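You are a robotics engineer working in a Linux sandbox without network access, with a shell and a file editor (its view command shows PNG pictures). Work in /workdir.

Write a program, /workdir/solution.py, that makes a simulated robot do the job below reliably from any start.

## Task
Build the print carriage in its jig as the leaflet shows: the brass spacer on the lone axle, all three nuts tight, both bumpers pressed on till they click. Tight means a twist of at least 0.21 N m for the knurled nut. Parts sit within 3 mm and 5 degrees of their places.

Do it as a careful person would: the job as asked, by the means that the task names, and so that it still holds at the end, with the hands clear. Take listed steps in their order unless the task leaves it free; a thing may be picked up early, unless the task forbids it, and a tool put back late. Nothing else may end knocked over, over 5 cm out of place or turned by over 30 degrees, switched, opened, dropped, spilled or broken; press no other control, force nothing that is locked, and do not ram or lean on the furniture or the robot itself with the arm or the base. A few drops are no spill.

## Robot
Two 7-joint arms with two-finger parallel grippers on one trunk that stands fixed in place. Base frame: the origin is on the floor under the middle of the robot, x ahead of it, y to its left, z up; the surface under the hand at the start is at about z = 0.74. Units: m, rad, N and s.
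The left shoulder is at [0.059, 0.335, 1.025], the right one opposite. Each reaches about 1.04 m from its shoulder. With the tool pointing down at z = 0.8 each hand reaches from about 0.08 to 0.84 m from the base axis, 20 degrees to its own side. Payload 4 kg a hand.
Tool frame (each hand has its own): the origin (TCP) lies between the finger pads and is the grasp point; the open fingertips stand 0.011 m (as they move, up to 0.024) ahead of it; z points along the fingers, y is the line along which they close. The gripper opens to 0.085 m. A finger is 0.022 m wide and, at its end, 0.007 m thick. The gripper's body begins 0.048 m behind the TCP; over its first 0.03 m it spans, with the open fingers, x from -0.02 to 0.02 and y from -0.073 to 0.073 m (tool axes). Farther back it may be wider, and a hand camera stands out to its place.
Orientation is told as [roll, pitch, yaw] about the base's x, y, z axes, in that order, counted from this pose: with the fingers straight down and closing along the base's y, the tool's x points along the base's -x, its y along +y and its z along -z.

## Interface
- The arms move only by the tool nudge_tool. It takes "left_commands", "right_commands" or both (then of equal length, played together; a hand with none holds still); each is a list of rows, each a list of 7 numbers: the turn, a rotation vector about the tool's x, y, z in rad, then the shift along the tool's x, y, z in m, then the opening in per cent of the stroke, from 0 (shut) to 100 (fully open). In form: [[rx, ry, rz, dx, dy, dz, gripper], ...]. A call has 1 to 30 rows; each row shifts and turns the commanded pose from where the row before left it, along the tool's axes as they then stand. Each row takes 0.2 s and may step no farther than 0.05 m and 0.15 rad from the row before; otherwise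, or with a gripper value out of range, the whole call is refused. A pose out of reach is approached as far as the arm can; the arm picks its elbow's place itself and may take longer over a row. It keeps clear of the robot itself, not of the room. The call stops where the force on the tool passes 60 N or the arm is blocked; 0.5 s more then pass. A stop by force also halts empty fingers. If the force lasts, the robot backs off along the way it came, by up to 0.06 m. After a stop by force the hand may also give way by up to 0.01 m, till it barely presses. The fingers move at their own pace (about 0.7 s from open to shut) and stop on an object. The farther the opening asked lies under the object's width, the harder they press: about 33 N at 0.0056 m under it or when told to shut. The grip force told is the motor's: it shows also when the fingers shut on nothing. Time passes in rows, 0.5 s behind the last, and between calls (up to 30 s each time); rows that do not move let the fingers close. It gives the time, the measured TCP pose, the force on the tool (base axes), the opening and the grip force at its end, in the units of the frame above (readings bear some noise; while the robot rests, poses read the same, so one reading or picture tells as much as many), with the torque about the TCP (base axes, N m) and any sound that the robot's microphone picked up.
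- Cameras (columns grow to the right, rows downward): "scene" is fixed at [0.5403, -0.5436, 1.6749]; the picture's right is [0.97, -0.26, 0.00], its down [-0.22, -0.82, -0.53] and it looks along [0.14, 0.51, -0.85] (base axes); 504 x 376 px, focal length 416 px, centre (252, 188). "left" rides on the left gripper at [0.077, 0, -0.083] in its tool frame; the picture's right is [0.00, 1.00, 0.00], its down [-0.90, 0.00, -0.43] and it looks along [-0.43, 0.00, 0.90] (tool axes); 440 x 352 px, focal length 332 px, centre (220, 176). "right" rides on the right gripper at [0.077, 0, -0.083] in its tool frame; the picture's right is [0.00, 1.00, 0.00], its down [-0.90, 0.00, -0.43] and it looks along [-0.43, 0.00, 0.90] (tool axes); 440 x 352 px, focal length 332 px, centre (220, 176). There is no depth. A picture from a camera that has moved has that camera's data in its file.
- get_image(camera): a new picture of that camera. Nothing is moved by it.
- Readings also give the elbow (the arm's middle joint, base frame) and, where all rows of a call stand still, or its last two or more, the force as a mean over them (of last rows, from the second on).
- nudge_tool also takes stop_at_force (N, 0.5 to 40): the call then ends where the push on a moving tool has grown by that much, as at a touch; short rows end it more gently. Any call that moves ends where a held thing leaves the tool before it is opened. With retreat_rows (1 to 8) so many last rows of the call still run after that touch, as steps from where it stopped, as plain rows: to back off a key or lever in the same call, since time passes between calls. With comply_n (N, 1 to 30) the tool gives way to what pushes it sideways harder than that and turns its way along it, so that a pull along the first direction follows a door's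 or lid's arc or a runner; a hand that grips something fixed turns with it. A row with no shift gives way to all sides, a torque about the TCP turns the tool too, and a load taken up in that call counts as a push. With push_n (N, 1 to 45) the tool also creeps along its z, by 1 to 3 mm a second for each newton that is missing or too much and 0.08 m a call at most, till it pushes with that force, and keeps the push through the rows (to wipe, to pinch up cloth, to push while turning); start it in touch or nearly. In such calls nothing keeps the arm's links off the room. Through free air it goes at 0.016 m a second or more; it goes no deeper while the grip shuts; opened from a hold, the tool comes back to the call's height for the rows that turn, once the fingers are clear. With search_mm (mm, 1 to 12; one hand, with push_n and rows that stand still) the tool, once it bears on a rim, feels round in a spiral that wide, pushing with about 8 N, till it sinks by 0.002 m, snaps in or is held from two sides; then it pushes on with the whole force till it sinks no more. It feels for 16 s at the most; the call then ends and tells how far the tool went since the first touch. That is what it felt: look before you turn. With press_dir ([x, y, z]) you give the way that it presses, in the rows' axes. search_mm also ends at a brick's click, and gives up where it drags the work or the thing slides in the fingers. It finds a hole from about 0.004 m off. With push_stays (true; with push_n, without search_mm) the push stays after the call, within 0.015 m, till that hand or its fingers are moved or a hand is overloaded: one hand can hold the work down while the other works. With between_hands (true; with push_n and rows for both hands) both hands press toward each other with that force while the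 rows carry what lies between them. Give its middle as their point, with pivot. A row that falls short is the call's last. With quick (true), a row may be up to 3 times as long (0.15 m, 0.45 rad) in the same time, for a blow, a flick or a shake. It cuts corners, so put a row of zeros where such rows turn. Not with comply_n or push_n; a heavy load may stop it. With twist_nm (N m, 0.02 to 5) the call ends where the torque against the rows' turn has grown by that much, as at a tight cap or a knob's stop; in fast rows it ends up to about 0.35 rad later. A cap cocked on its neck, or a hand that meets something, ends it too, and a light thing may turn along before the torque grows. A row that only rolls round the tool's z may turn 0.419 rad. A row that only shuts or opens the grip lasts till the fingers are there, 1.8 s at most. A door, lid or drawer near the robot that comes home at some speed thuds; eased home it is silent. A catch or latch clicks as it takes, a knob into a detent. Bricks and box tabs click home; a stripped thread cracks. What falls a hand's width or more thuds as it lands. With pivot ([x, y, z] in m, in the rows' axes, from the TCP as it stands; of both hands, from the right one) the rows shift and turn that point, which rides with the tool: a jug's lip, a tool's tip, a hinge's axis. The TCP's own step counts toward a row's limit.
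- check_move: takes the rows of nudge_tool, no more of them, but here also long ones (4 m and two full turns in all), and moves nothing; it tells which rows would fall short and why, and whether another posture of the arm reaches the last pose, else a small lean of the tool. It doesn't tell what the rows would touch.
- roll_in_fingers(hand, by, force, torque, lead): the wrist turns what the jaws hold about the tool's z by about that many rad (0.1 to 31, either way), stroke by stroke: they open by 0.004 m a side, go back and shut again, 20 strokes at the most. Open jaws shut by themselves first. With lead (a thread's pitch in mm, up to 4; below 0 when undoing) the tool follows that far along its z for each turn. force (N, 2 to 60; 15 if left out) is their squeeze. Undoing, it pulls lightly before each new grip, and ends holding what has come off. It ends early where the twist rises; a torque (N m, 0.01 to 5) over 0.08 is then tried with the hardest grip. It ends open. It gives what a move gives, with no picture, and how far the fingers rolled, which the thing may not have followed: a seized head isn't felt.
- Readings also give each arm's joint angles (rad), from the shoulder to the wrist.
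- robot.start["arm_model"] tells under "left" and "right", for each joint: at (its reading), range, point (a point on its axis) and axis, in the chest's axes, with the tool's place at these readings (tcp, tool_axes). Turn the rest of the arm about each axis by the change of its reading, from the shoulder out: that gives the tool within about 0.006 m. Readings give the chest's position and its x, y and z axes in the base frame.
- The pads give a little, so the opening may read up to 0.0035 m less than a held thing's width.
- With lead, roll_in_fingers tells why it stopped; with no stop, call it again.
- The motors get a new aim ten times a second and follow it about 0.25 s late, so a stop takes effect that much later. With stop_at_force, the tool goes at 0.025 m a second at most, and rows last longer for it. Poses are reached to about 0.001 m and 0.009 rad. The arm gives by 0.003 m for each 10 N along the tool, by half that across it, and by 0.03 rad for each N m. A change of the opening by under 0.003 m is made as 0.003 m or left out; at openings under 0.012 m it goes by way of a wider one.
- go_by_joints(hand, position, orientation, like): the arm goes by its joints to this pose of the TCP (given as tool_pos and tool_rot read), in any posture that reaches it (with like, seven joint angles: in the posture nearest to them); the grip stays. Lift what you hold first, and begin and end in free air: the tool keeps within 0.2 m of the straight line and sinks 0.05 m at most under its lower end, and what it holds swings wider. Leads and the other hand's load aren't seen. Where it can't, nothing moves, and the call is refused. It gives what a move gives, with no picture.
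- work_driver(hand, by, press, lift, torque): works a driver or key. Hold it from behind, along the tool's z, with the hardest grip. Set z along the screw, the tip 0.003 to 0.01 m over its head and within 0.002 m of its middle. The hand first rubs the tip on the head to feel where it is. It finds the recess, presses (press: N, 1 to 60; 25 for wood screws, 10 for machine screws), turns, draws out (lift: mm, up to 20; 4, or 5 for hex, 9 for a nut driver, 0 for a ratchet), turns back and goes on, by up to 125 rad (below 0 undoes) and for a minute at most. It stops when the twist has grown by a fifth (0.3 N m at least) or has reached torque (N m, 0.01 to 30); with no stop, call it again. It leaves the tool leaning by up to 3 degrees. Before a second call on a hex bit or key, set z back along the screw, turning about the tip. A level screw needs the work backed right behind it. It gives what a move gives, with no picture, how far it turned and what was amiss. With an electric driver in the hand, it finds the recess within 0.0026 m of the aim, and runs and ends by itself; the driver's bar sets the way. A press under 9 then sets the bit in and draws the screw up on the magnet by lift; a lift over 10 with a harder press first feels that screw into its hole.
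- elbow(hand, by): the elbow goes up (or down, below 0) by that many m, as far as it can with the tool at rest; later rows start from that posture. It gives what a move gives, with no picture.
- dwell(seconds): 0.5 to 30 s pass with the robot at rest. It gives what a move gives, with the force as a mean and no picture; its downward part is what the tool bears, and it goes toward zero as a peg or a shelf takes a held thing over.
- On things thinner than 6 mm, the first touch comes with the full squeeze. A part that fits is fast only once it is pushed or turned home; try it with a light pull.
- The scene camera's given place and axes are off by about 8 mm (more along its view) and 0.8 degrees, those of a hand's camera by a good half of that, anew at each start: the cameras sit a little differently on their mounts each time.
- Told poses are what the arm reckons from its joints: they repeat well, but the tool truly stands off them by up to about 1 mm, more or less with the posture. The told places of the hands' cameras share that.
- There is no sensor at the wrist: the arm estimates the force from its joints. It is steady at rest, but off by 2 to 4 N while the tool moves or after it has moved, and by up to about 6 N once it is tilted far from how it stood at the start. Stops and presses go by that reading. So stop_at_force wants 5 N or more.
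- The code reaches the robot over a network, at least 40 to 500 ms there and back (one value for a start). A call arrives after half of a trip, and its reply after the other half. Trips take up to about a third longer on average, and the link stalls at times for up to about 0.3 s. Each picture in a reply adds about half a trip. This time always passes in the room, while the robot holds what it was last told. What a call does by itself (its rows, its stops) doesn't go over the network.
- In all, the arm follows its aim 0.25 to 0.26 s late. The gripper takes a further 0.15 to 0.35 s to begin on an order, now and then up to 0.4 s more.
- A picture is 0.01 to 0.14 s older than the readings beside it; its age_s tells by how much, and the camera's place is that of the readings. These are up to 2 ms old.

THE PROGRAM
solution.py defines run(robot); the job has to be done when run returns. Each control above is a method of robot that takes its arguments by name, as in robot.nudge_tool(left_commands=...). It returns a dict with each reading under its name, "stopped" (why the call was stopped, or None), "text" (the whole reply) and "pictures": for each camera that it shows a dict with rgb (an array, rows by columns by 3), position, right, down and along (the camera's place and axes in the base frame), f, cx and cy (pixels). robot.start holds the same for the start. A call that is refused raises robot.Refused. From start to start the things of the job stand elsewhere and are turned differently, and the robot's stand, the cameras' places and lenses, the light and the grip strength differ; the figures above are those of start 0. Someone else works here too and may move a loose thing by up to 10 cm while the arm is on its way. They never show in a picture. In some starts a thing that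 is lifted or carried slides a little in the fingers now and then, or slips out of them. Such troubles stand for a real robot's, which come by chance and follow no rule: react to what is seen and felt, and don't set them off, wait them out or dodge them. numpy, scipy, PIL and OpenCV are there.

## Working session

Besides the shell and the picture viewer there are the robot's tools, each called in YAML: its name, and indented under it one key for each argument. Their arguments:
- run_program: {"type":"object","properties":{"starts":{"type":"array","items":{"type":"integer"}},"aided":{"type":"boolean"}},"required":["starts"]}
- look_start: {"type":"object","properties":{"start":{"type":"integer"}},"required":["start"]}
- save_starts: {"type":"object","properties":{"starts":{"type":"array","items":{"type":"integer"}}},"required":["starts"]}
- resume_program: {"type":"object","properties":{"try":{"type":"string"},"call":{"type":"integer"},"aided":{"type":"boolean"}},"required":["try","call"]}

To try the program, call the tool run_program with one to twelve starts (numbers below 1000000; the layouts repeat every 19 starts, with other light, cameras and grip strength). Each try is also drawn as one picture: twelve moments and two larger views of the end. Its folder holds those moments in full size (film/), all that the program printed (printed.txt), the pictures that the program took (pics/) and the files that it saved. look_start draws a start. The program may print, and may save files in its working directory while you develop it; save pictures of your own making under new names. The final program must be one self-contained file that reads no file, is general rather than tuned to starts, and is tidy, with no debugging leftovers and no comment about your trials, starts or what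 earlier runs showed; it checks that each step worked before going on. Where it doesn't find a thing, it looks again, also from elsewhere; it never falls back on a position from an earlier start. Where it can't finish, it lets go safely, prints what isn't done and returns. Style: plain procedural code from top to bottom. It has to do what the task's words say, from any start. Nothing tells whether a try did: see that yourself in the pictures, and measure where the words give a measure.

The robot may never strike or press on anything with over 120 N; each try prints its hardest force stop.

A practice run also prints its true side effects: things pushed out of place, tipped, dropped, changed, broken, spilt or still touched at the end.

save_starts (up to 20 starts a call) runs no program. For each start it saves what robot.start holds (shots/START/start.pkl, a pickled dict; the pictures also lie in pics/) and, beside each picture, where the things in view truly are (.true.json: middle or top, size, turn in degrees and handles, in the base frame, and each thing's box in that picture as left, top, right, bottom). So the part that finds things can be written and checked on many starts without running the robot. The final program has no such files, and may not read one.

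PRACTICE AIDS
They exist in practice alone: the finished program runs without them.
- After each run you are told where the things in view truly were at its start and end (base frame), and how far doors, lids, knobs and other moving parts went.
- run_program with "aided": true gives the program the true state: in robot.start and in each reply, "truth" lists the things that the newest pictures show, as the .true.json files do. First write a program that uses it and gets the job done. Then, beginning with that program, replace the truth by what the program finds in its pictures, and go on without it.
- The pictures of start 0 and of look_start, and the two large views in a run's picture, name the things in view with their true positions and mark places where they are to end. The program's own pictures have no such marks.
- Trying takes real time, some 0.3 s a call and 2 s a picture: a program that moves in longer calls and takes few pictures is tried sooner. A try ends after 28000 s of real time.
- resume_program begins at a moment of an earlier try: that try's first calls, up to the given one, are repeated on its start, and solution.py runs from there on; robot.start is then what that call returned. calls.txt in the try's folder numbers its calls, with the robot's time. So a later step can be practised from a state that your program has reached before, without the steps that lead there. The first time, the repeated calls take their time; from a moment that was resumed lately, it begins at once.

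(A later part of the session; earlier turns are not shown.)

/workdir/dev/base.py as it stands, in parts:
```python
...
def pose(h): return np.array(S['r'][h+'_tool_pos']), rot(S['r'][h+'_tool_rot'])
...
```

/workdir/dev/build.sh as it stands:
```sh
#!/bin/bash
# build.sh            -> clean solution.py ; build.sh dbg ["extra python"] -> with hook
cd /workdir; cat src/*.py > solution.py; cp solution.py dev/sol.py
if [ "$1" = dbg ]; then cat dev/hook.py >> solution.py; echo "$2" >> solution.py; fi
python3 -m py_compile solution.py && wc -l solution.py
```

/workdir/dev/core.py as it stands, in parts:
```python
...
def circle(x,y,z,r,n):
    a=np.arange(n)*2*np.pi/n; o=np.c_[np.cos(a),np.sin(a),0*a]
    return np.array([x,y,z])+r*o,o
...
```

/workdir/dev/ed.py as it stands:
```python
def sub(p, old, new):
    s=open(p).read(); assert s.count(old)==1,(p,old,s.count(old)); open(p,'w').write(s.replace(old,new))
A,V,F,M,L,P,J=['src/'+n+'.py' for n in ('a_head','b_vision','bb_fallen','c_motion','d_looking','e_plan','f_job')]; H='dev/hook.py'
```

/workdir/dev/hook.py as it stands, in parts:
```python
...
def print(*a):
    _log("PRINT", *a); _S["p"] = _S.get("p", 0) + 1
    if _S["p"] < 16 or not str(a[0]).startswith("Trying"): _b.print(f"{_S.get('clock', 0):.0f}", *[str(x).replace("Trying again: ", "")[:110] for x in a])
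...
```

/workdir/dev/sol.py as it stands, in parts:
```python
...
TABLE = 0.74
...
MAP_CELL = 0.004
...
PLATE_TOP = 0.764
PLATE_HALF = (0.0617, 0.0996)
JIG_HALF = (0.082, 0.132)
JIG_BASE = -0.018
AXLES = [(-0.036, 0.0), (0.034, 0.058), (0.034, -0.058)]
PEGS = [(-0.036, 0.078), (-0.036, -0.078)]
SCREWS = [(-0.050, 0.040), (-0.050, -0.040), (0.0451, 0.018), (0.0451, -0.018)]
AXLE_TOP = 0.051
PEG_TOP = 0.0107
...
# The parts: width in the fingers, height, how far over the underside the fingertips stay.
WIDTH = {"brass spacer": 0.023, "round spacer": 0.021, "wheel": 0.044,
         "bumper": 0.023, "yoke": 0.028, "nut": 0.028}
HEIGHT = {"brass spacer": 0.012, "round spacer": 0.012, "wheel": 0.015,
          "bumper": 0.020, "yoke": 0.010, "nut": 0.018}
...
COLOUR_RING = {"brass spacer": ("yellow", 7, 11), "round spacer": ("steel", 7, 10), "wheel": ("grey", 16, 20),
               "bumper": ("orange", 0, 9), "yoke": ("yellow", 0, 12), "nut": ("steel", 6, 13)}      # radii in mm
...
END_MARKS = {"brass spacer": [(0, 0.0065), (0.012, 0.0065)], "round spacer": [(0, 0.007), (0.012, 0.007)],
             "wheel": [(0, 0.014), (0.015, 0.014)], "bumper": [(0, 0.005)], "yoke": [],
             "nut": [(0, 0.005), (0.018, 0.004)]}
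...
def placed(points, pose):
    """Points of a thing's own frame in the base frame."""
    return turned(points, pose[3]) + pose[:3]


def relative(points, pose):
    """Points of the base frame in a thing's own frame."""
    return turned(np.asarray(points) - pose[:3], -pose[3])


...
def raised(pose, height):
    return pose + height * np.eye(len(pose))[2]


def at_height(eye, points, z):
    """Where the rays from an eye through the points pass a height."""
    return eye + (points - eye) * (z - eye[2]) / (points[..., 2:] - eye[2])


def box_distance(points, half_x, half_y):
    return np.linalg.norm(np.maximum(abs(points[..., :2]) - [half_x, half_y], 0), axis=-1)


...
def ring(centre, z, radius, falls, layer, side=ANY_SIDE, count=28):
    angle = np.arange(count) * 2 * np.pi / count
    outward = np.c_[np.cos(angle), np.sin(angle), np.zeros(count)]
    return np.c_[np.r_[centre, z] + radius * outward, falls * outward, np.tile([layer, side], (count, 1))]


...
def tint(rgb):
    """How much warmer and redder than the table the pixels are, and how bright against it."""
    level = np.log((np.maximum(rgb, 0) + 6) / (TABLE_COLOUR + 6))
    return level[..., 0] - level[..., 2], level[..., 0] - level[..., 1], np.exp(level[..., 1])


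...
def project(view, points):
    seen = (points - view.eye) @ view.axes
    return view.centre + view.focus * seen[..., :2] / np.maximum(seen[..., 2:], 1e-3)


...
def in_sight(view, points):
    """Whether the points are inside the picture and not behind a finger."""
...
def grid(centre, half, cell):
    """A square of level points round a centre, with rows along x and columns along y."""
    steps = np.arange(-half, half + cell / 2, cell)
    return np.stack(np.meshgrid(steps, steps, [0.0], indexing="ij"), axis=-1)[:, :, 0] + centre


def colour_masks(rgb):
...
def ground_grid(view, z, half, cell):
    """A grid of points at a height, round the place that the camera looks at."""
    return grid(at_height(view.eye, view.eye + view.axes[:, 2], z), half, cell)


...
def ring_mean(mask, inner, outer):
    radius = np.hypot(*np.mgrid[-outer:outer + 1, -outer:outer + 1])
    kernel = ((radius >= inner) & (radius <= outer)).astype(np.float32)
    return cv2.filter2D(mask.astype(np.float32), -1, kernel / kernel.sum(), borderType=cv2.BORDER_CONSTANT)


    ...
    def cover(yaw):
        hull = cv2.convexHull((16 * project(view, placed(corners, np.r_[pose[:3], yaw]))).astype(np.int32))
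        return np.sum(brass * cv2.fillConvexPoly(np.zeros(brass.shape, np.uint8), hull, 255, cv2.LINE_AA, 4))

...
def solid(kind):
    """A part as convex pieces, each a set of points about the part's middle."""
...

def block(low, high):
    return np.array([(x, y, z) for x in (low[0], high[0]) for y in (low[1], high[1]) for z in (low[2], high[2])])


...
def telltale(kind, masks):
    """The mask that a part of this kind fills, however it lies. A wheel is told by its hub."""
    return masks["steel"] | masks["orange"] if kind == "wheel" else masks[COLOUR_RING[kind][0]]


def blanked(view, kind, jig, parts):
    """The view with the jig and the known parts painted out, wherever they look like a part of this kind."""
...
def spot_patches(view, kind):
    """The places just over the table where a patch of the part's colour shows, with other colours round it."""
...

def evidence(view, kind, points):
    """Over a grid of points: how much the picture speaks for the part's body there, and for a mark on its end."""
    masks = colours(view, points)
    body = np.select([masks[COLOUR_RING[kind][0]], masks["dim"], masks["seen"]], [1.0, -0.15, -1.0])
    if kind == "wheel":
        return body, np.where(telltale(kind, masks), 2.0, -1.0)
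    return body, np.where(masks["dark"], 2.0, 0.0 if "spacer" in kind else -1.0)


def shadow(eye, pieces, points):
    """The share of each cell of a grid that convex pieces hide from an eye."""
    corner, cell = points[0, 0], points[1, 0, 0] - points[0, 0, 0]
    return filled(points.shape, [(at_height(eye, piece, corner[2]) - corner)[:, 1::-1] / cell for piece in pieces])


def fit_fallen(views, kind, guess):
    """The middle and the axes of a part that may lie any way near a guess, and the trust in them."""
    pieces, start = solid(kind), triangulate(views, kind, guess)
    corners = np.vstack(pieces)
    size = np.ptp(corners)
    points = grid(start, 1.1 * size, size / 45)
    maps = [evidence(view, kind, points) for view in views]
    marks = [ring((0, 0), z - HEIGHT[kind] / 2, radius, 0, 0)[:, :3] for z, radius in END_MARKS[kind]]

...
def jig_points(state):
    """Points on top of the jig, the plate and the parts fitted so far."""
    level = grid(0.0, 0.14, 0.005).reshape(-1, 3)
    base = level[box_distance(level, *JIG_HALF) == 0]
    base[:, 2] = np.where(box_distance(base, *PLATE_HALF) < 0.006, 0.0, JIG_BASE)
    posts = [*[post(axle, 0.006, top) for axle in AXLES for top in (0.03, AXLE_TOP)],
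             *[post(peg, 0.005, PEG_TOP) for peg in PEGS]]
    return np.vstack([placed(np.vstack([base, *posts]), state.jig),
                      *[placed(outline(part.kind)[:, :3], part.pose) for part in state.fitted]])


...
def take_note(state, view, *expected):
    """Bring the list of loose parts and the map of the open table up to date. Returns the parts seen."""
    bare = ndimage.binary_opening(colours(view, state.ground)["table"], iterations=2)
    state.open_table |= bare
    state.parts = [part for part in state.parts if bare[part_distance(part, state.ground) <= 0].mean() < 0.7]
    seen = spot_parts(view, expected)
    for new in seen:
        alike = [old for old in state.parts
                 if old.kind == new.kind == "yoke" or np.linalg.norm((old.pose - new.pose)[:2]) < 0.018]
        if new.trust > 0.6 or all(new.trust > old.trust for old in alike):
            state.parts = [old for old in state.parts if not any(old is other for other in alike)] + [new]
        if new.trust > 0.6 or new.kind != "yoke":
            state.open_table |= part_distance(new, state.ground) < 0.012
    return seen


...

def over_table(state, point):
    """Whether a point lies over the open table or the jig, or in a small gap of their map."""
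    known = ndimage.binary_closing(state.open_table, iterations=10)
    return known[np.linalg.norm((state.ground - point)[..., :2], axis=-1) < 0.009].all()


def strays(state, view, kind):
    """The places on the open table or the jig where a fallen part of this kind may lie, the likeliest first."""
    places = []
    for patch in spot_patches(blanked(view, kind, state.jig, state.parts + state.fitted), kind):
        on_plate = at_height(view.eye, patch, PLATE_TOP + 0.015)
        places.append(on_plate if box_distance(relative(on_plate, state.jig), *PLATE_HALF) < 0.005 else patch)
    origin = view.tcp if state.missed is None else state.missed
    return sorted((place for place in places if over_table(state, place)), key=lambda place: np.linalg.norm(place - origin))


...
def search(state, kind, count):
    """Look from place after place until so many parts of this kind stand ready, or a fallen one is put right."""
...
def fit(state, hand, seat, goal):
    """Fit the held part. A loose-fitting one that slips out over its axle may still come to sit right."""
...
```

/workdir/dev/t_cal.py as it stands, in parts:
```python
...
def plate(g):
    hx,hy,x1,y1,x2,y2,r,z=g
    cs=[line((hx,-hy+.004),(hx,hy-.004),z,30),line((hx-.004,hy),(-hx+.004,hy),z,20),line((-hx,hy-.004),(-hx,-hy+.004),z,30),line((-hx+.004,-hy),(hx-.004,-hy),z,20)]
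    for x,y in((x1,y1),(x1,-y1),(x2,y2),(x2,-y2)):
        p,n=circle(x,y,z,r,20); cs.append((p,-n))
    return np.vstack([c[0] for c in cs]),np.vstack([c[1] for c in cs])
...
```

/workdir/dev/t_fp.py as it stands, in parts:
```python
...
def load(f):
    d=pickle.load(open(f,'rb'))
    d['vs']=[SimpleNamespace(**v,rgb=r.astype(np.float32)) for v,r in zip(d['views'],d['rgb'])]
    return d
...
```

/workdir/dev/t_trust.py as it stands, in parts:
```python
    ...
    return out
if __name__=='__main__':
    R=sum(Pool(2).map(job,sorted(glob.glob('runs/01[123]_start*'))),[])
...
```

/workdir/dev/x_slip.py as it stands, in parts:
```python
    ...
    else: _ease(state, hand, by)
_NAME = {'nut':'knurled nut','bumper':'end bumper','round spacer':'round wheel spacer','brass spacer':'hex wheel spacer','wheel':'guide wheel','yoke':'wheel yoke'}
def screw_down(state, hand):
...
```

View /tmp/m.png

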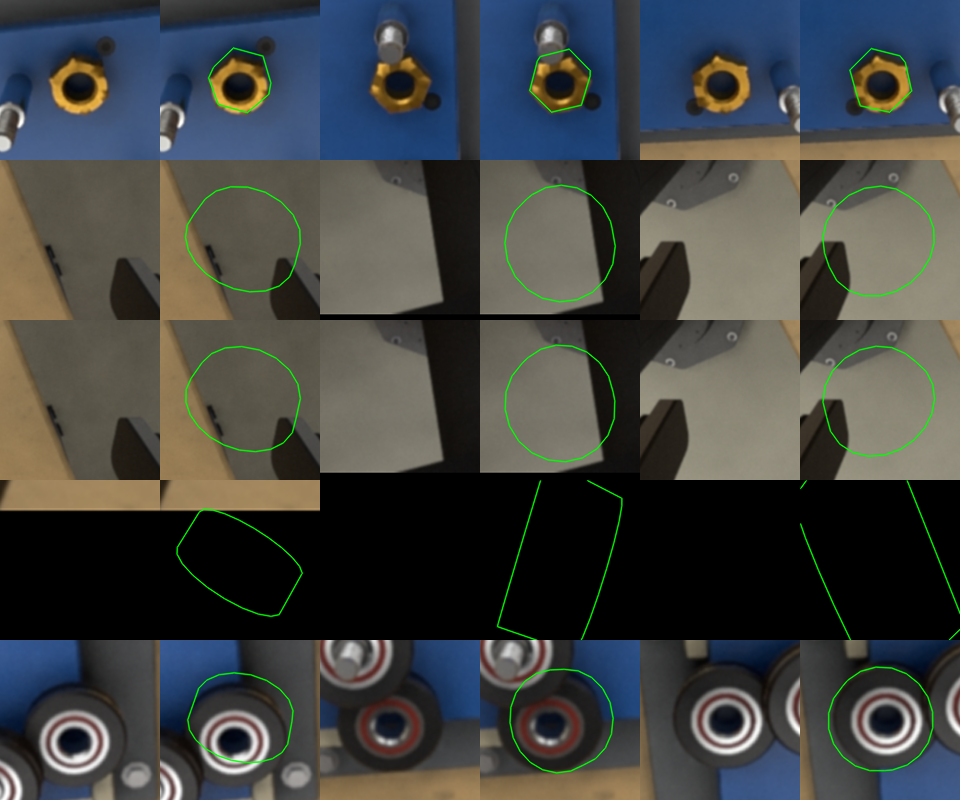

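```bash
cd /workdir; cat > dev/t_st.py <<'EOF'
# show stray_N.pkl: raw | blanked with telltale and found patches
import sys,pickle; sys.path.insert(0,'dev')
from sol import *
from t_fp import load
ims=[]
for f in sys.argv[1:]:
    d=load(f); v=d['vs'][0]; kind=d['kind']; b=blanked(v,kind,*d['known'])
    a=np.clip(v.rgb[...,::-1],0,255).astype(np.uint8).copy(); c=np.clip(b.rgb[...,::-1],0,255).astype(np.uint8).copy()
    c[telltale(kind,colour_masks(b.rgb))]=(255,0,255)
    P=spot_patches(b,kind)
    for p in P: cv2.circle(c,tuple(project(v,p).astype(int).tolist()),14,(0,255,0),1)
    for t in d['lost'] or []: cv2.circle(a,tuple(project(v,np.array(t['centre'])).astype(int).tolist()),4,(0,255,255),1)
    print(f,kind,len(P),[(t['centre'],t['tilt']) for t in d['lost'] or []]); ims.append(np.hstack([a,c]))
cv2.imwrite('/tmp/m.png',np.vstack(ims))
EOF
grep -c STRAYS runs/018_start50/log.txt; grep -n "STRAYS" runs/018_start50/log.txt | head -8 | cut -c1-80; python3 dev/t_st.py runs/018_start50/stray_{3,4,5}.pkl
```

```text
29
62: 113.1 #77  STRAYS   brass spacer -> ([0.5945, 0.0171, 0.779]) [0.1s]
179: 282.9 #183 STRAYS   wheel -> () [0.1s]
181: 285.0 #185 STRAYS   wheel -> () [0.1s]
183: 286.9 #187 STRAYS   wheel -> () [0.1s]
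185: 292.6 #189 STRAYS   wheel -> ([0.4134, 0.0135, 0.752]) [0.1s]
192: 309.4 #197 STRAYS   wheel -> () [0.1s]
194: 311.8 #199 STRAYS   wheel -> ([0.9071, 0.3073, 0.752]) [0.1s]
229: 354.5 #231 STRAYS   wheel -> () [0.1s]
runs/018_start50/stray_3.pkl wheel 2 [([0.64, 0.264, 0.747], 0)]
runs/018_start50/stray_4.pkl wheel 0 [([0.64, 0.264, 0.747], 0)]
runs/018_start50/stray_5.pkl wheel 1 [([0.64, 0.264, 0.747], 0)]
```

View /tmp/m.png

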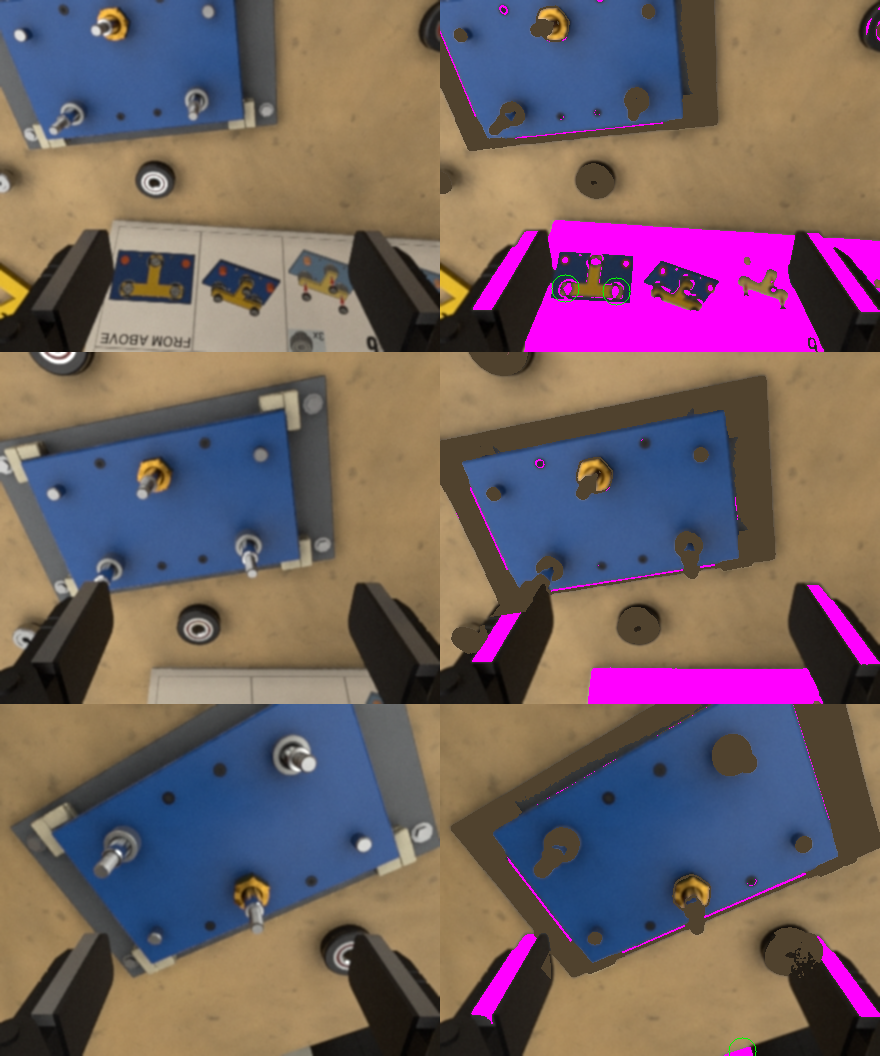

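```bash
cd /workdir; python3 dev/t_st.py runs/018_start50/stray_{8,9,10}.pkl
```

```text
runs/018_start50/stray_8.pkl wheel 1 [([0.667, 0.061, 0.785], 48)]
runs/018_start50/stray_9.pkl wheel 2 [([0.667, 0.061, 0.785], 48)]
runs/018_start50/stray_10.pkl wheel 0 [([0.667, 0.061, 0.785], 48)]
```

View /tmp/m.png

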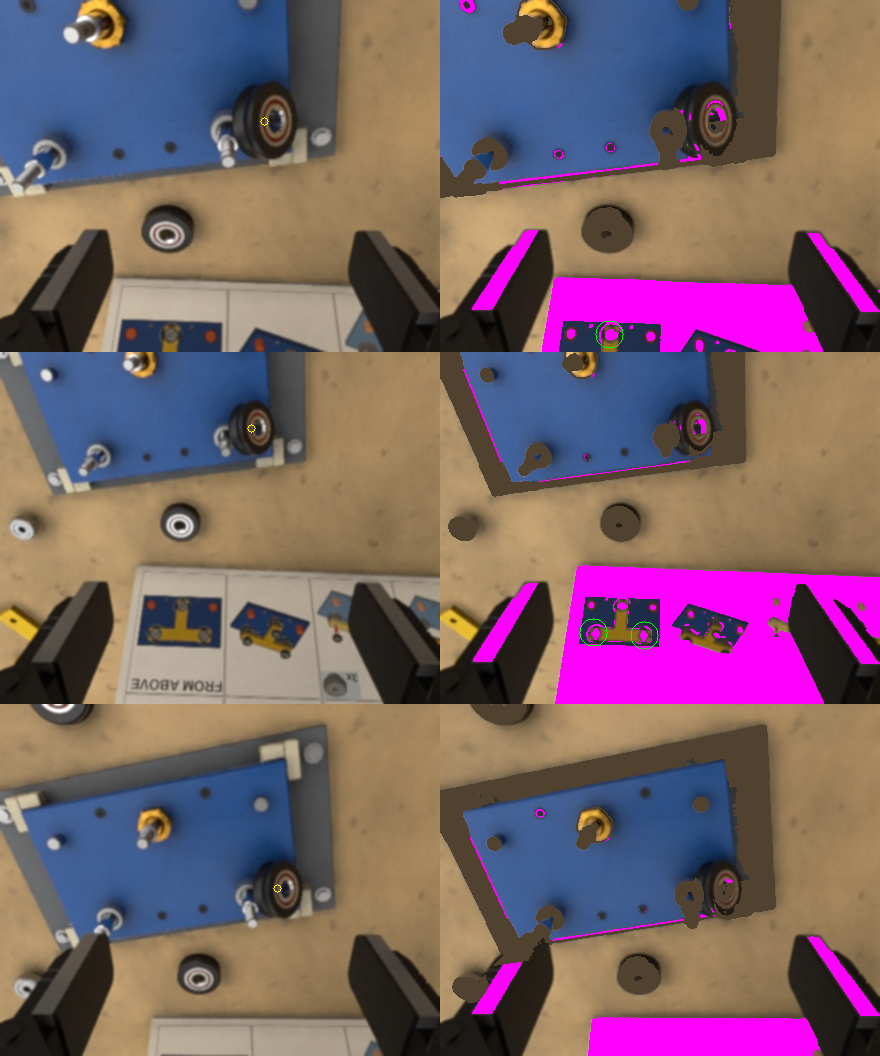

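```bash
cd /workdir
python3 - <<'EOF'
import sys; sys.path.insert(0,'dev')
from ed import *
sub(A,'''JIG_HALF = (0.082, 0.132)
JIG_BASE = -0.018
''','''JIG_HALF = (0.077, 0.1345)
JIG_BASE = -0.018
QUARTERS = [(1, 1), (1, -1), (-1, 1), (-1, -1)]
CLAMPS = [((0.0585 * x, 0.097 * y), (0.0125, 0.012)) for x, y in QUARTERS]      # middle and half sizes
BOLTS = [(0.060 * x, 0.124 * y) for x, y in QUARTERS]
''')
s=open(F).read()
a=s.index("def block("); b=s.index("def shadow(")
s=s[:a]+'''def block(centre, half, *heights):
    return np.array([(*(np.array(half) * quarter + centre), z) for quarter in QUARTERS for z in heights])


def post(centre, radius, *heights):
    return np.vstack([ring(centre, z, radius, 0, 0)[:, :3] for z in heights])


def filled(shape, pieces):
    """The share of each pixel that convex pieces cover. A piece is a set of points, as column and row."""
    canvas = np.zeros(shape[:2], np.uint8)
    for piece in pieces:
        if abs(piece).max() < 5000:
            cv2.fillConvexPoly(canvas, cv2.convexHull(np.int32(16 * piece)), 255, cv2.LINE_AA, 4)
    return canvas / np.float32(255)


def stands_out(view, face):
    """Where a picture differs from the evenly shaded grey of a face."""
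    rows, columns = np.indices(face.shape)
    terms = np.stack([rows, columns, np.ones(face.shape)], axis=-1)
    warmth, _, brightness = tint(view.rgb)
    level, plain = np.log(brightness), face
    for tolerance in (0.4, 0.25, 0.25):
        shading = terms @ np.linalg.lstsq(terms[plain], level[plain], rcond=None)[0]
        plain = face & (abs(level - shading) < tolerance)
    return ~plain | (warmth > -0.2)


def known_table(state, points):
    """Whether points lie over the open table or the jig, or over a small gap in their map."""
    known = ndimage.binary_closing(state.open_table, iterations=10)
    cells = np.rint((points - state.ground[0, 0])[..., :2] / MAP_CELL).astype(int).clip(0, len(known) - 1)
    return ndimage.binary_erosion(known, iterations=2)[cells[..., 0], cells[..., 1]]


def strangeness(state, view):
    """For each pixel: 1 if it differs from what is known to be there, below 0 if it agrees, 0 if it cannot be told."""
    masks = colour_masks(view.rgb)
    pixels = np.stack(np.indices(masks["table"].shape)[::-1], axis=-1)
    rays = np.insert((pixels - view.centre) / view.focus, 2, 1.0, axis=-1) @ view.axes.T
    verdict = np.where(masks["table"], -1.0, 1.0) * known_table(state, at_height(view.eye, view.eye + rays, TABLE))

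    def covered(pieces, pose=state.jig):
        return filled(verdict.shape, [project(view, placed(piece, pose)) for piece in pieces])

    def paint(cover, strange, plain=0.0):
        verdict[cover] = np.where(strange, 1.0, plain)[cover]

    def paint_slab(pieces, pose, strange, plain):
        paint(ndimage.binary_dilation(covered(pieces, pose) > 0, iterations=3), bright)
        top = covered([piece[piece[:, 2] == piece[:, 2].max()] for piece in pieces], pose) == 1
        top = ndimage.binary_erosion(top, iterations=3, border_value=1)
        paint(top, stands_out(view, top) if strange is None else strange, plain)

    bright = masks["yellow"] | masks["orange"]
    paint_slab([block(0, JIG_HALF, TABLE - PLATE_TOP, JIG_BASE)], state.jig, None, -0.6)
    paint(covered([*[block(middle, np.add(half, 0.002), JIG_BASE, 0) for middle, half in CLAMPS],
                   *[post(bolt, 0.009, JIG_BASE, -0.012) for bolt in BOLTS]]) > 0, bright)
    paint_slab([block(0, PLATE_HALF, JIG_BASE, 0)], state.jig, ~masks["blue"], -1.0)
    paint(covered([*[post(screw, 0.0055, 0) for screw in SCREWS], *[post(peg, 0.006, 0, PEG_TOP) for peg in PEGS],
                   *[post(axle, 0.0075, 0, 0.03) for axle in AXLES]]) > 0, bright)
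    for part in sorted(state.parts + state.fitted, key=lambda part: part.pose[2]):
        middle = raised(part.pose, HEIGHT[part.kind] / 2)
        if part.kind == "yoke":
            paint_slab(solid("yoke"), middle, ~masks["yellow"], -1.0)
            verdict[ndimage.binary_dilation(covered(solid("yoke"), middle) > 0, iterations=5) & masks["yellow"]] = -1.0
            paint(covered([post(axle, 0.006, HEIGHT["yoke"]) for axle in AXLES], part.pose) > 0, masks["orange"])
        else:
            other = bright & ~masks["yellow" if part.kind == "brass spacer" else "orange"]
            paint(covered([1.15 * piece for piece in solid(part.kind)], middle) > 0, other)
    paint(covered([post(axle, 0.0055, 0.03, AXLE_TOP) for axle in AXLES]) > 0, masks["orange"])
    return verdict


def with_evidence(state, view, kind):
    """The view, with how much each pixel speaks for the body of a stray part, and for a mark on its end."""
    masks, verdict = colour_masks(view.rgb), strangeness(state, view)
    colour = COLOUR_RING[kind][0]
    fitting = masks[colour] | masks["dim"] if colour in ("yellow", "orange") else ~(masks["yellow"] | masks["orange"])
    body = np.where((verdict > 0) & fitting, 1.0, np.minimum(verdict, -0.15))
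    if kind == "wheel":
        mark = np.select([(masks["steel"] | masks["orange"]) & (verdict > 0), masks["dim"]], [2.0, -0.3], 0.2)
    else:
        mark = np.where(masks["dark"], 2.0, 0.0 if "spacer" in kind else -1.0)
    return SimpleNamespace(**vars(view), evidence=np.float32(np.dstack([body, mark])))


def evidence_at(view, points):
    """The evidence for a body and for a mark, over a grid of points."""
    both = cv2.remap(view.evidence, project(view, points).astype(np.float32), None, cv2.INTER_LINEAR)
    return both.transpose(2, 0, 1) * in_sight(view, points)


def spot_patches(view, kind):
    """The places just over the table where a strange patch shows that is about as large as the part."""
    points = ground_grid(view, TABLE + 0.012, 0.3, 0.001)
    strange = evidence_at(view, points)[0] > 0
    radius = round(400 * WIDTH[kind])
    own = cv2.GaussianBlur(ring_mean(strange, 0, radius), (0, 0), 3)
    around = ring_mean(strange, 2 * radius + 6, 2 * radius + 10)
    return points[(own > 0.3) & (around < 0.4) & (own == cv2.dilate(own, np.ones((31, 31), np.uint8)))]


def triangulate(views, size, guess):
    """The point near a guess at which all views show the most of a stray part."""
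    best = (-np.inf, guess)
    for height in np.arange(TABLE + 0.005, PLATE_TOP + 0.07, 0.003):
        points = grid([*guess[:2], height], 1.5 * size, size / 20)
        shares = [cv2.GaussianBlur(np.float32(evidence_at(view, points)[0] > 0), (0, 0), 6) for view in views]
        score = np.prod(np.add(shares, 0.02), axis=0) * np.exp(-np.sum(((points - guess)[..., :2] / (2 * size)) ** 2, axis=-1))
        best = max(best, (score.max(), points.reshape(-1, 3)[score.argmax()]), key=lambda pair: pair[0])
    return best[1]


'''+s[b:]
a=s.index("def fit_fallen(")
s=s[:a]+'''def sunk(points, jig):
    """How deep points reach into the table, the jig's base or the plate."""
    x, y, z = relative(points, jig).T
    depths = [np.min([half_x - abs(x), half_y - abs(y), top - z], axis=0)
              for (half_x, half_y), top in ((JIG_HALF, JIG_BASE), (PLATE_HALF, 0.0))]
    return np.max([TABLE - points[:, 2], *depths])


def fit_fallen(views, jig, kind, guess):
    """The middle and the axes of a part that may lie any way near a guess, and the trust in them."""
    pieces = solid(kind)
    corners = np.vstack(pieces)
    size = np.ptp(corners)
    start = triangulate(views, size, guess)
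    points = grid(start, 1.1 * size, size / 45)
    maps = [evidence_at(view, points) for view in views]
    marks = [post((0, 0), radius, z - HEIGHT[kind] / 2) for z, radius in END_MARKS[kind]]
    area = sum(shadow(view.eye, [piece + start for piece in pieces], points).sum() for view in views)

    def unpack(values, attitude):
        return start + 0.004 * values[:3], (Rotation.from_rotvec(0.25 * values[3:]) * attitude).as_matrix()

    def agreement(middle, axes):
        gain = 0.0
        for view, (for_body, for_mark) in zip(views, maps):
            body = shadow(view.eye, [piece @ axes.T + middle for piece in pieces], points)
            shown = [mark for mark in marks if mark[0, 2] * ((view.eye - middle) @ axes[:, 2] - mark[0, 2]) > 0]
            mark = shadow(view.eye, [mark @ axes.T + middle for mark in shown], points)
            gain += np.sum((body - mark) * for_body + mark * for_mark)
        askew = min(abs(np.sin(2 * np.arccos(axes[2, 2].clip(-1, 1)))), 0.5)
        return gain / area - 100 * max(sunk(corners @ axes.T + middle, jig) - 0.001, 0) - 0.04 * askew

    def improve(values, attitude, tries):
        result = minimize(lambda new: -agreement(*unpack(new, attitude)), values, method="Nelder-Mead",
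                          options={"initial_simplex": values + np.eye(7, 6), "maxfev": tries})
        return result.fun, result.x, attitude

    turns = np.arange(8) * np.pi / 4
    angles = [(0, turn) for turn in turns] if kind == "yoke" else [(0, 0), (np.pi, 0), *[(np.pi / 2, turn) for turn in turns]]
    fits = [improve(np.zeros(6), Rotation.from_euler("yz", pair), 150) for pair in angles]
    fits = [improve(values, attitude, 300) for _, values, attitude in sorted(fits, key=lambda fit: fit[0])[:4]]
    misfit, values, attitude = min(fits, key=lambda fit: fit[0])
    middle, axes = unpack(values, attitude)
    spill = 0.0
    for view, (for_body, _) in zip(views, maps):
        body = shadow(view.eye, [piece @ axes.T + middle for piece in pieces], points) > 0
        fringe = ndimage.binary_dilation(body, iterations=10) & ~ndimage.binary_dilation(body, iterations=2)
        spill += np.maximum(for_body[fringe], 0).sum()
    return middle, axes, -misfit - spill / area
'''
open(F,'w').write(s)
sub(M,'''    level = grid(0.0, 0.14, 0.005).reshape(-1, 3)
    base = level[box_distance(level, *JIG_HALF) == 0]
    base[:, 2] = np.where(box_distance(base, *PLATE_HALF) < 0.006, 0.0, JIG_BASE)
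    posts = [*[post(axle, 0.006, top) for axle in AXLES for top in (0.03, AXLE_TOP)],
             *[post(peg, 0.005, PEG_TOP) for peg in PEGS]]
    return np.vstack([placed(np.vstack([base, *posts]), state.jig),
''','''    faces = [((0, 0), JIG_HALF, JIG_BASE), ((0, 0), PLATE_HALF, 0.0), *[(*clamp, 0.0) for clamp in CLAMPS]]
    faces = [[(x + dx, y + dy, z) for dx in np.linspace(-half_x, half_x, int(half_x / 0.003) + 2)
              for dy in np.linspace(-half_y, half_y, int(half_y / 0.003) + 2)] for (x, y), (half_x, half_y), z in faces]
    posts = [*[post(axle, 0.006, 0.01, 0.02, 0.03) for axle in AXLES], *[post(axle, 0.004, 0.04, AXLE_TOP) for axle in AXLES],
             *[post(peg, 0.005, PEG_TOP) for peg in PEGS], *[post(bolt, 0.005, -0.012) for bolt in BOLTS]]
    return np.vstack([placed(np.vstack(faces + posts), state.jig),
''')
s=open(L).read()
a=s.index("def over_table(")
s=s[:a]+'''def strays(state, view, kind):
    """The places on the open table or the jig where a fallen part of this kind may lie, the likeliest first."""
    places = []
    for patch in spot_patches(with_evidence(state, view, kind), kind):
        on_plate = at_height(view.eye, patch, PLATE_TOP + 0.025)
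        places.append(on_plate if box_distance(relative(on_plate, state.jig), *PLATE_HALF) < 0.005 else patch)
    origin = view.tcp if state.missed is None else state.missed
    return sorted(places, key=lambda place: np.linalg.norm(place - origin))
'''
open(L,'w').write(s)
EOF
cat > dev/t_fp.py <<'EOF'
# offline refit of fallen_N.pkl files; overlay in /tmp/m.png (raw+model | evidence) x 3 views
import sys,pickle,time,os; sys.path.insert(0,'dev')
from sol import *
np.set_printoptions(suppress=True,precision=3)
NAME={'nut':'knurled nut','bumper':'end bumper','round spacer':'round wheel spacer','brass spacer':'hex wheel spacer','wheel':'guide wheel','yoke':'wheel yoke'}
def load(f):
    d=pickle.load(open(f,'rb'))
    d['vs']=[SimpleNamespace(**{k:x for k,x in v.items() if k!='evidence'},rgb=r.astype(np.float32)) for v,r in zip(d['views'],d['rgb'])]
    S=pickle.load(open(os.path.dirname(f)+f"/state_{d['kind'].replace(' ','_')}.pkl",'rb'))
    st=SimpleNamespace(jig=d['known'][0],parts=d['known'][1],fitted=[],open_table=d.get('open_table',S['open_table']),missed=None)
    st.ground=d['origin']+grid([0.7,0.7,0],0.7,MAP_CELL) if 'origin' in d else None
    if st.ground is None:
        import re
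        l=[l for l in open(os.path.dirname(f)+'/log.txt') if 'FIND_PLATE' in l][0]
        x,y=map(float,re.search(r'\[([^\]]+)\]',l).group(1).split(',')[:2]); st.ground=grid([x,y,TABLE],0.7,MAP_CELL)
    d['state']=st
    return d
def one(f):
    d=load(f); kind=d['kind']; t0=time.time()
    vs=[with_evidence(d['state'],v,kind) for v in d['vs']]
    m,ax,tr=fit_fallen(vs,d['state'].jig,kind,d['guess'])
    T=[t for t in (d['truth'] or []) if np.linalg.norm((np.array(t['centre'])-m)[:2])<.03 and t['name']==NAME[kind]] or [t for t in d['lost'] or [] if np.linalg.norm((np.array(t['centre'])-m)[:2])<.03]
    line=f"{f[5:-4].replace('_start',':').replace('/fallen_',':'):11s} {kind[:6]:6s} {(1000*relative(m,d['state'].jig)).round().astype(int).tolist()} tilt {np.degrees(np.arccos(ax[2,2])):.0f} trust {tr:.2f} "+str([((1000*(m-t['centre'])).round().astype(int).tolist(),t['tilt']) for t in T[:1]])
    ims=[]
    for v in vs:
        p=project(v,m); r=v.focus*(0.1 if kind=='yoke' else 0.035)/np.linalg.norm(m-v.eye)
        M=np.array([[r/80,0,p[0]-r],[0,r/80,p[1]-r]])
        w=lambda a: cv2.warpAffine(a,M,(160,160),flags=cv2.WARP_INVERSE_MAP|cv2.INTER_LINEAR)
        im=w(np.clip(v.rgb[...,::-1],0,255).astype(np.uint8))
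        for pc in solid(kind):
            q=(project(v,pc@ax.T+m)-p+r)*80/r
            cv2.polylines(im,[cv2.convexHull(np.int32(q*16))],True,(0,255,0),1,cv2.LINE_AA,4)
        ims+=[im,cv2.cvtColor(w(np.uint8(127+127*v.evidence[...,0])),cv2.COLOR_GRAY2BGR)]
    return line,np.hstack(ims)
if __name__=='__main__':
    from multiprocessing import Pool
    with Pool(4) as P: R=P.map(one,sys.argv[1:])
    for l,_ in R: print(l)
    cv2.imwrite('/tmp/m.png',np.vstack([im for _,im in R[:9]]))
EOF
dev/build.sh; nproc; ls runs/018*/fallen_* | wc -l; export OMP_NUM_THREADS=1; time python3 dev/t_fp.py runs/018_start54/fallen_1.pkl runs/018_start56/fallen_2.pkl runs/018_start50/fallen_{1,2,5}.pkl runs/018_start49/fallen_{1,2,5}.pkl
```

```text
1428 solution.py
2
76
018:54:1    brass  [-37, 26, 6] tilt 177 trust 0.91 []
018:56:2    round  [29, 112, -13] tilt 1 trust 0.49 [([1, 0, -1], 0)]
018:50:1    brass  [-43, 38, 6] tilt 0 trust 1.00 [([0, 0, 0], 0)]
018:50:2    wheel  [-101, -12, 52] tilt 90 trust -0.00 []
018:50:5    wheel  [25, 94, 8] tilt 0 trust 0.56 [([1, 0, 1], 0)]
018:49:1    wheel  [-48, 51, 8] tilt 178 trust 0.58 [([1, 0, 1], 180)]
018:49:2    bumper [-26, -125, -9] tilt 179 trust 1.01 [([0, 1, -1], 180)]
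018:49:5    nut    [4, -181, -16] tilt 180 trust 0.54 []
real	0m5.525s
user	0m8.680s
sys	0m0.430s
```

View /tmp/m.png

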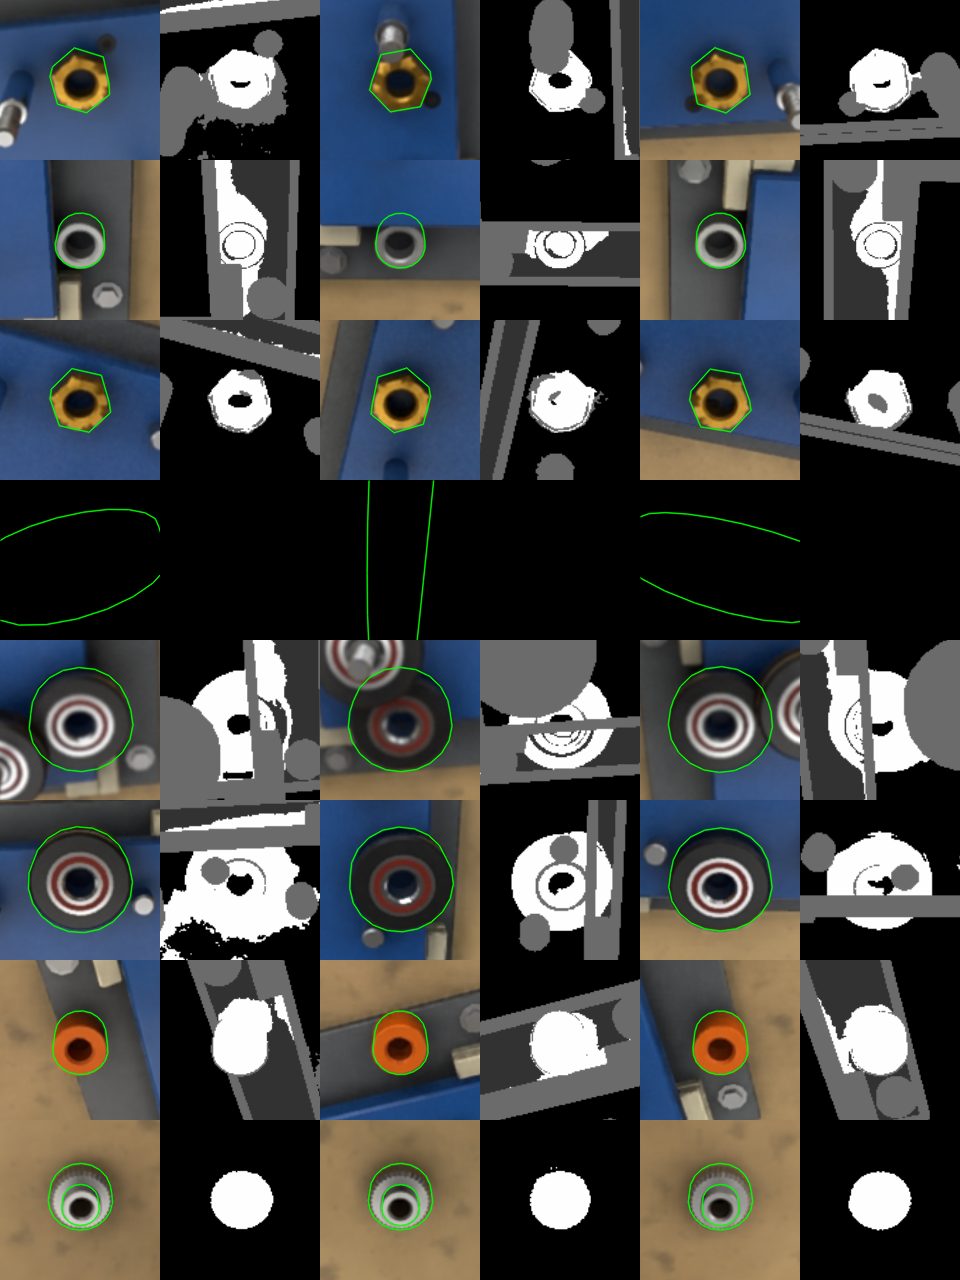

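```bash
cd /workdir; python3 - <<'EOF'
import sys; sys.path.insert(0,'dev')
from ed import *
sub(F,'''state.jig, ~masks["blue"], -1.0)''','''state.jig, tint(view.rgb)[0] > -0.9, -1.0)''')
EOF
dev/build.sh; export OMP_NUM_THREADS=1; sed -i 's/Pool(4)/Pool(2)/' dev/t_fp.py; python3 dev/t_fp.py $(ls -v runs/018*/fallen_*)
```

```text
1428 solution.py
018:49:1    wheel  [-49, 52, 6] tilt 180 trust 0.67 [([0, 0, -1], 180)]
018:49:2    bumper [-26, -125, -9] tilt 179 trust 1.01 [([0, 1, -1], 180)]
018:49:3    bumper [-38, -79, 16] tilt 13 trust 0.92 [([0, 1, 0], 17)]
018:49:4    yoke   [-91, -90, 2] tilt 30 trust 0.81 [([3, 0, 0], 30)]
018:49:5    nut    [4, -181, -16] tilt 180 trust 0.54 []
018:49:6    nut    [-10, -189, -16] tilt 180 trust 0.54 [([0, 0, -1], 180)]
018:49:7    nut    [40, -162, -16] tilt 180 trust 0.57 [([0, 0, -1], 180)]
018:50:1    brass  [-43, 38, 6] tilt 180 trust 0.93 [([0, 0, 0], 0)]
018:50:2    wheel  [-101, -12, 52] tilt 90 trust -0.00 []
018:50:3    wheel  [-125, -18, 66] tilt 90 trust -0.00 [([9, 28, 83], 0)]
018:50:4    wheel  [311, 802, -15] tilt 0 trust 0.00 []
018:50:5    wheel  [24, 94, 6] tilt 0 trust 0.58 [([1, 0, -1], 0)]
018:50:6    wheel  [24, 94, 6] tilt 178 trust 0.59 [([1, 0, -1], 0)]
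018:50:7    wheel  [313, 799, -15] tilt 0 trust 0.00 []
018:51:1    brass  [-42, 49, 5] tilt 1 trust 0.95 [([0, -1, -1], 0)]
018:51:2    round  [-7, 46, 6] tilt 0 trust 0.68 [([0, 0, 0], 0)]
018:51:3    wheel  [37, -19, 7] tilt 178 trust 0.76 [([1, -1, 0], 0)]
018:51:4    bumper [-38, -75, 16] tilt 21 trust 0.97 [([0, 0, 0], 22)]
018:51:5    bumper [-39, -78, 16] tilt 24 trust 0.96 [([0, 0, 0], 23)]
018:51:6    yoke   [16, -17, 5] tilt 1 trust 0.96 [([2, 2, 0], 0)]
018:51:7    yoke   [19, -16, 17] tilt 20 trust 0.90 [([5, 3, 12], 0)]
018:51:8    yoke   [20, -25, 5] tilt 1 trust 0.90 [([2, 2, 0], 0)]
018:51:9    yoke   [19, -25, 4] tilt 0 trust 0.91 [([1, 2, -1], 0)]
018:51:10   yoke   [19, -25, 4] tilt 0 trust 0.93 [([1, 2, -1], 0)]
018:51:11   yoke   [20, -25, 5] tilt 2 trust 0.92 [([2, 2, 0], 0)]
018:51:12   yoke   [28, -24, 14] tilt 27 trust 0.69 [([10, 3, 9], 0)]
018:51:13   yoke   [19, -27, 4] tilt 1 trust 0.85 [([1, 1, -1], 0)]
018:54:1    brass  [-37, 27, 6] tilt 177 trust 0.88 []
018:54:2    brass  [-37, 27, 6] tilt 176 trust 0.88 []
018:55:1    brass  [-58, 91, 11] tilt 91 trust 0.55 [([0, 0, -1], 90)]
018:55:2    round  [-46, -40, 6] tilt 1 trust 0.66 [([1, 0, 0], 0)]
018:55:3    wheel  [-28, 31, 14] tilt 156 trust 0.75 [([0, 0, 0], 18)]
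018:55:4    bumper [-11, 68, 10] tilt 0 trust 1.00 [([0, 0, 0], 0)]
018:55:5    yoke   [1, -13, 51] tilt 15 trust 1.27 [([2, 1, -3], 15)]
018:55:6    nut    [70, -18, -4] tilt 73 trust 0.36 []
018:55:7    nut    [70, -12, -1] tilt 65 trust 0.24 []
018:55:8    nut    [312, 797, -15] tilt 0 trust 0.00 []
018:55:9    nut    [102, -48, 61] tilt 57 trust 0.27 []
018:55:10   nut    [231, -137, 0] tilt 90 trust 0.04 []
018:55:11   nut    [34, -58, 55] tilt 0 trust 0.32 [([1, 0, -2], 0)]
018:55:12   nut    [66, 23, 27] tilt 111 trust 0.29 []
018:55:13   nut    [-37, 0, 55] tilt 1 trust 0.31 [([0, 1, -2], 0)]
018:55:14   nut    [81, 2, 7] tilt 50 trust 0.15 []
018:55:15   nut    [77, -6, 12] tilt 54 trust 0.14 []
018:55:16   nut    [91, -54, -13] tilt 54 trust 0.38 []
018:55:17   nut    [96, -56, -13] tilt 48 trust 0.39 []
018:55:18   nut    [324, -165, -6] tilt 90 trust 0.14 []
018:55:19   nut    [328, -167, -9] tilt 90 trust 0.19 []
018:55:20   nut    [-36, 0, 55] tilt 0 trust 0.32 [([0, 1, -2], 0)]
018:55:21   nut    [-132, 86, 79] tilt 90 trust -0.00 []
018:55:22   nut    [305, 257, -11] tilt 90 trust 0.27 []
018:55:23   nut    [-37, 0, 55] tilt 0 trust 0.32 [([0, 0, -2], 0)]
018:55:24   nut    [72, -32, -5] tilt 72 trust 0.38 []
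018:55:25   nut    [79, -31, 17] tilt 90 trust 0.07 []
018:55:26   nut    [42, -179, -12] tilt 69 trust 0.50 [([0, 0, 0], 48)]
018:55:27   nut    [72, -45, -8] tilt 64 trust 0.41 []
018:55:28   nut    [69, -15, 2] tilt 58 trust 0.51 []
018:55:29   nut    [-37, 0, 55] tilt 1 trust 0.35 [([0, 1, -2], 0)]
018:55:30   nut    [72, -47, -2] tilt 62 trust 0.28 []
018:55:31   nut    [33, -57, 54] tilt 1 trust 0.26 [([0, 1, -2], 0)]
018:55:32   nut    [-72, -11, -5] tilt 89 trust -0.26 []
018:55:33   nut    [68, -7, 7] tilt 57 trust 0.46 []
018:55:34   nut    [72, -43, -8] tilt 64 trust 0.38 []
018:55:35   nut    [33, -58, 53] tilt 2 trust 0.21 [([0, 1, -3], 0)]
018:55:36   nut    [72, -8, 22] tilt 90 trust 0.11 []
018:55:37   nut    [-37, 0, 55] tilt 1 trust 0.39 [([0, 0, -2], 0)]
018:55:38   nut    [-37, 1, 55] tilt 4 trust 0.33 [([0, 1, -2], 0)]
018:55:39   nut    [-37, 0, 55] tilt 6 trust 0.30 [([0, 1, -2], 0)]
018:56:1    brass  [-42, 25, 6] tilt 178 trust 0.95 [([1, 0, 0], 0)]
018:56:2    round  [29, 112, -13] tilt 1 trust 0.49 [([1, 0, -1], 0)]
018:56:3    round  [29, 112, -13] tilt 178 trust 0.52 [([1, 0, -1], 0)]
018:56:4    round  [-225, -17, 55] tilt 90 trust 0.10 []
018:56:5    round  [246, 267, -12] tilt 118 trust 0.47 []
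018:56:6    round  [-252, 3, 19] tilt 90 trust -0.00 []
018:56:7    round  [309, 799, -15] tilt 0 trust 0.00 []
018:56:8    round  [310, 809, -15] tilt 0 trust 0.00 []
```

```bash
cd /workdir; export OMP_NUM_THREADS=1; python3 dev/t_fp.py runs/018_start55/fallen_{6,11,13,16,26,28,22}.pkl runs/018_start56/fallen_5.pkl >/dev/null
```

```text
(no output)
```

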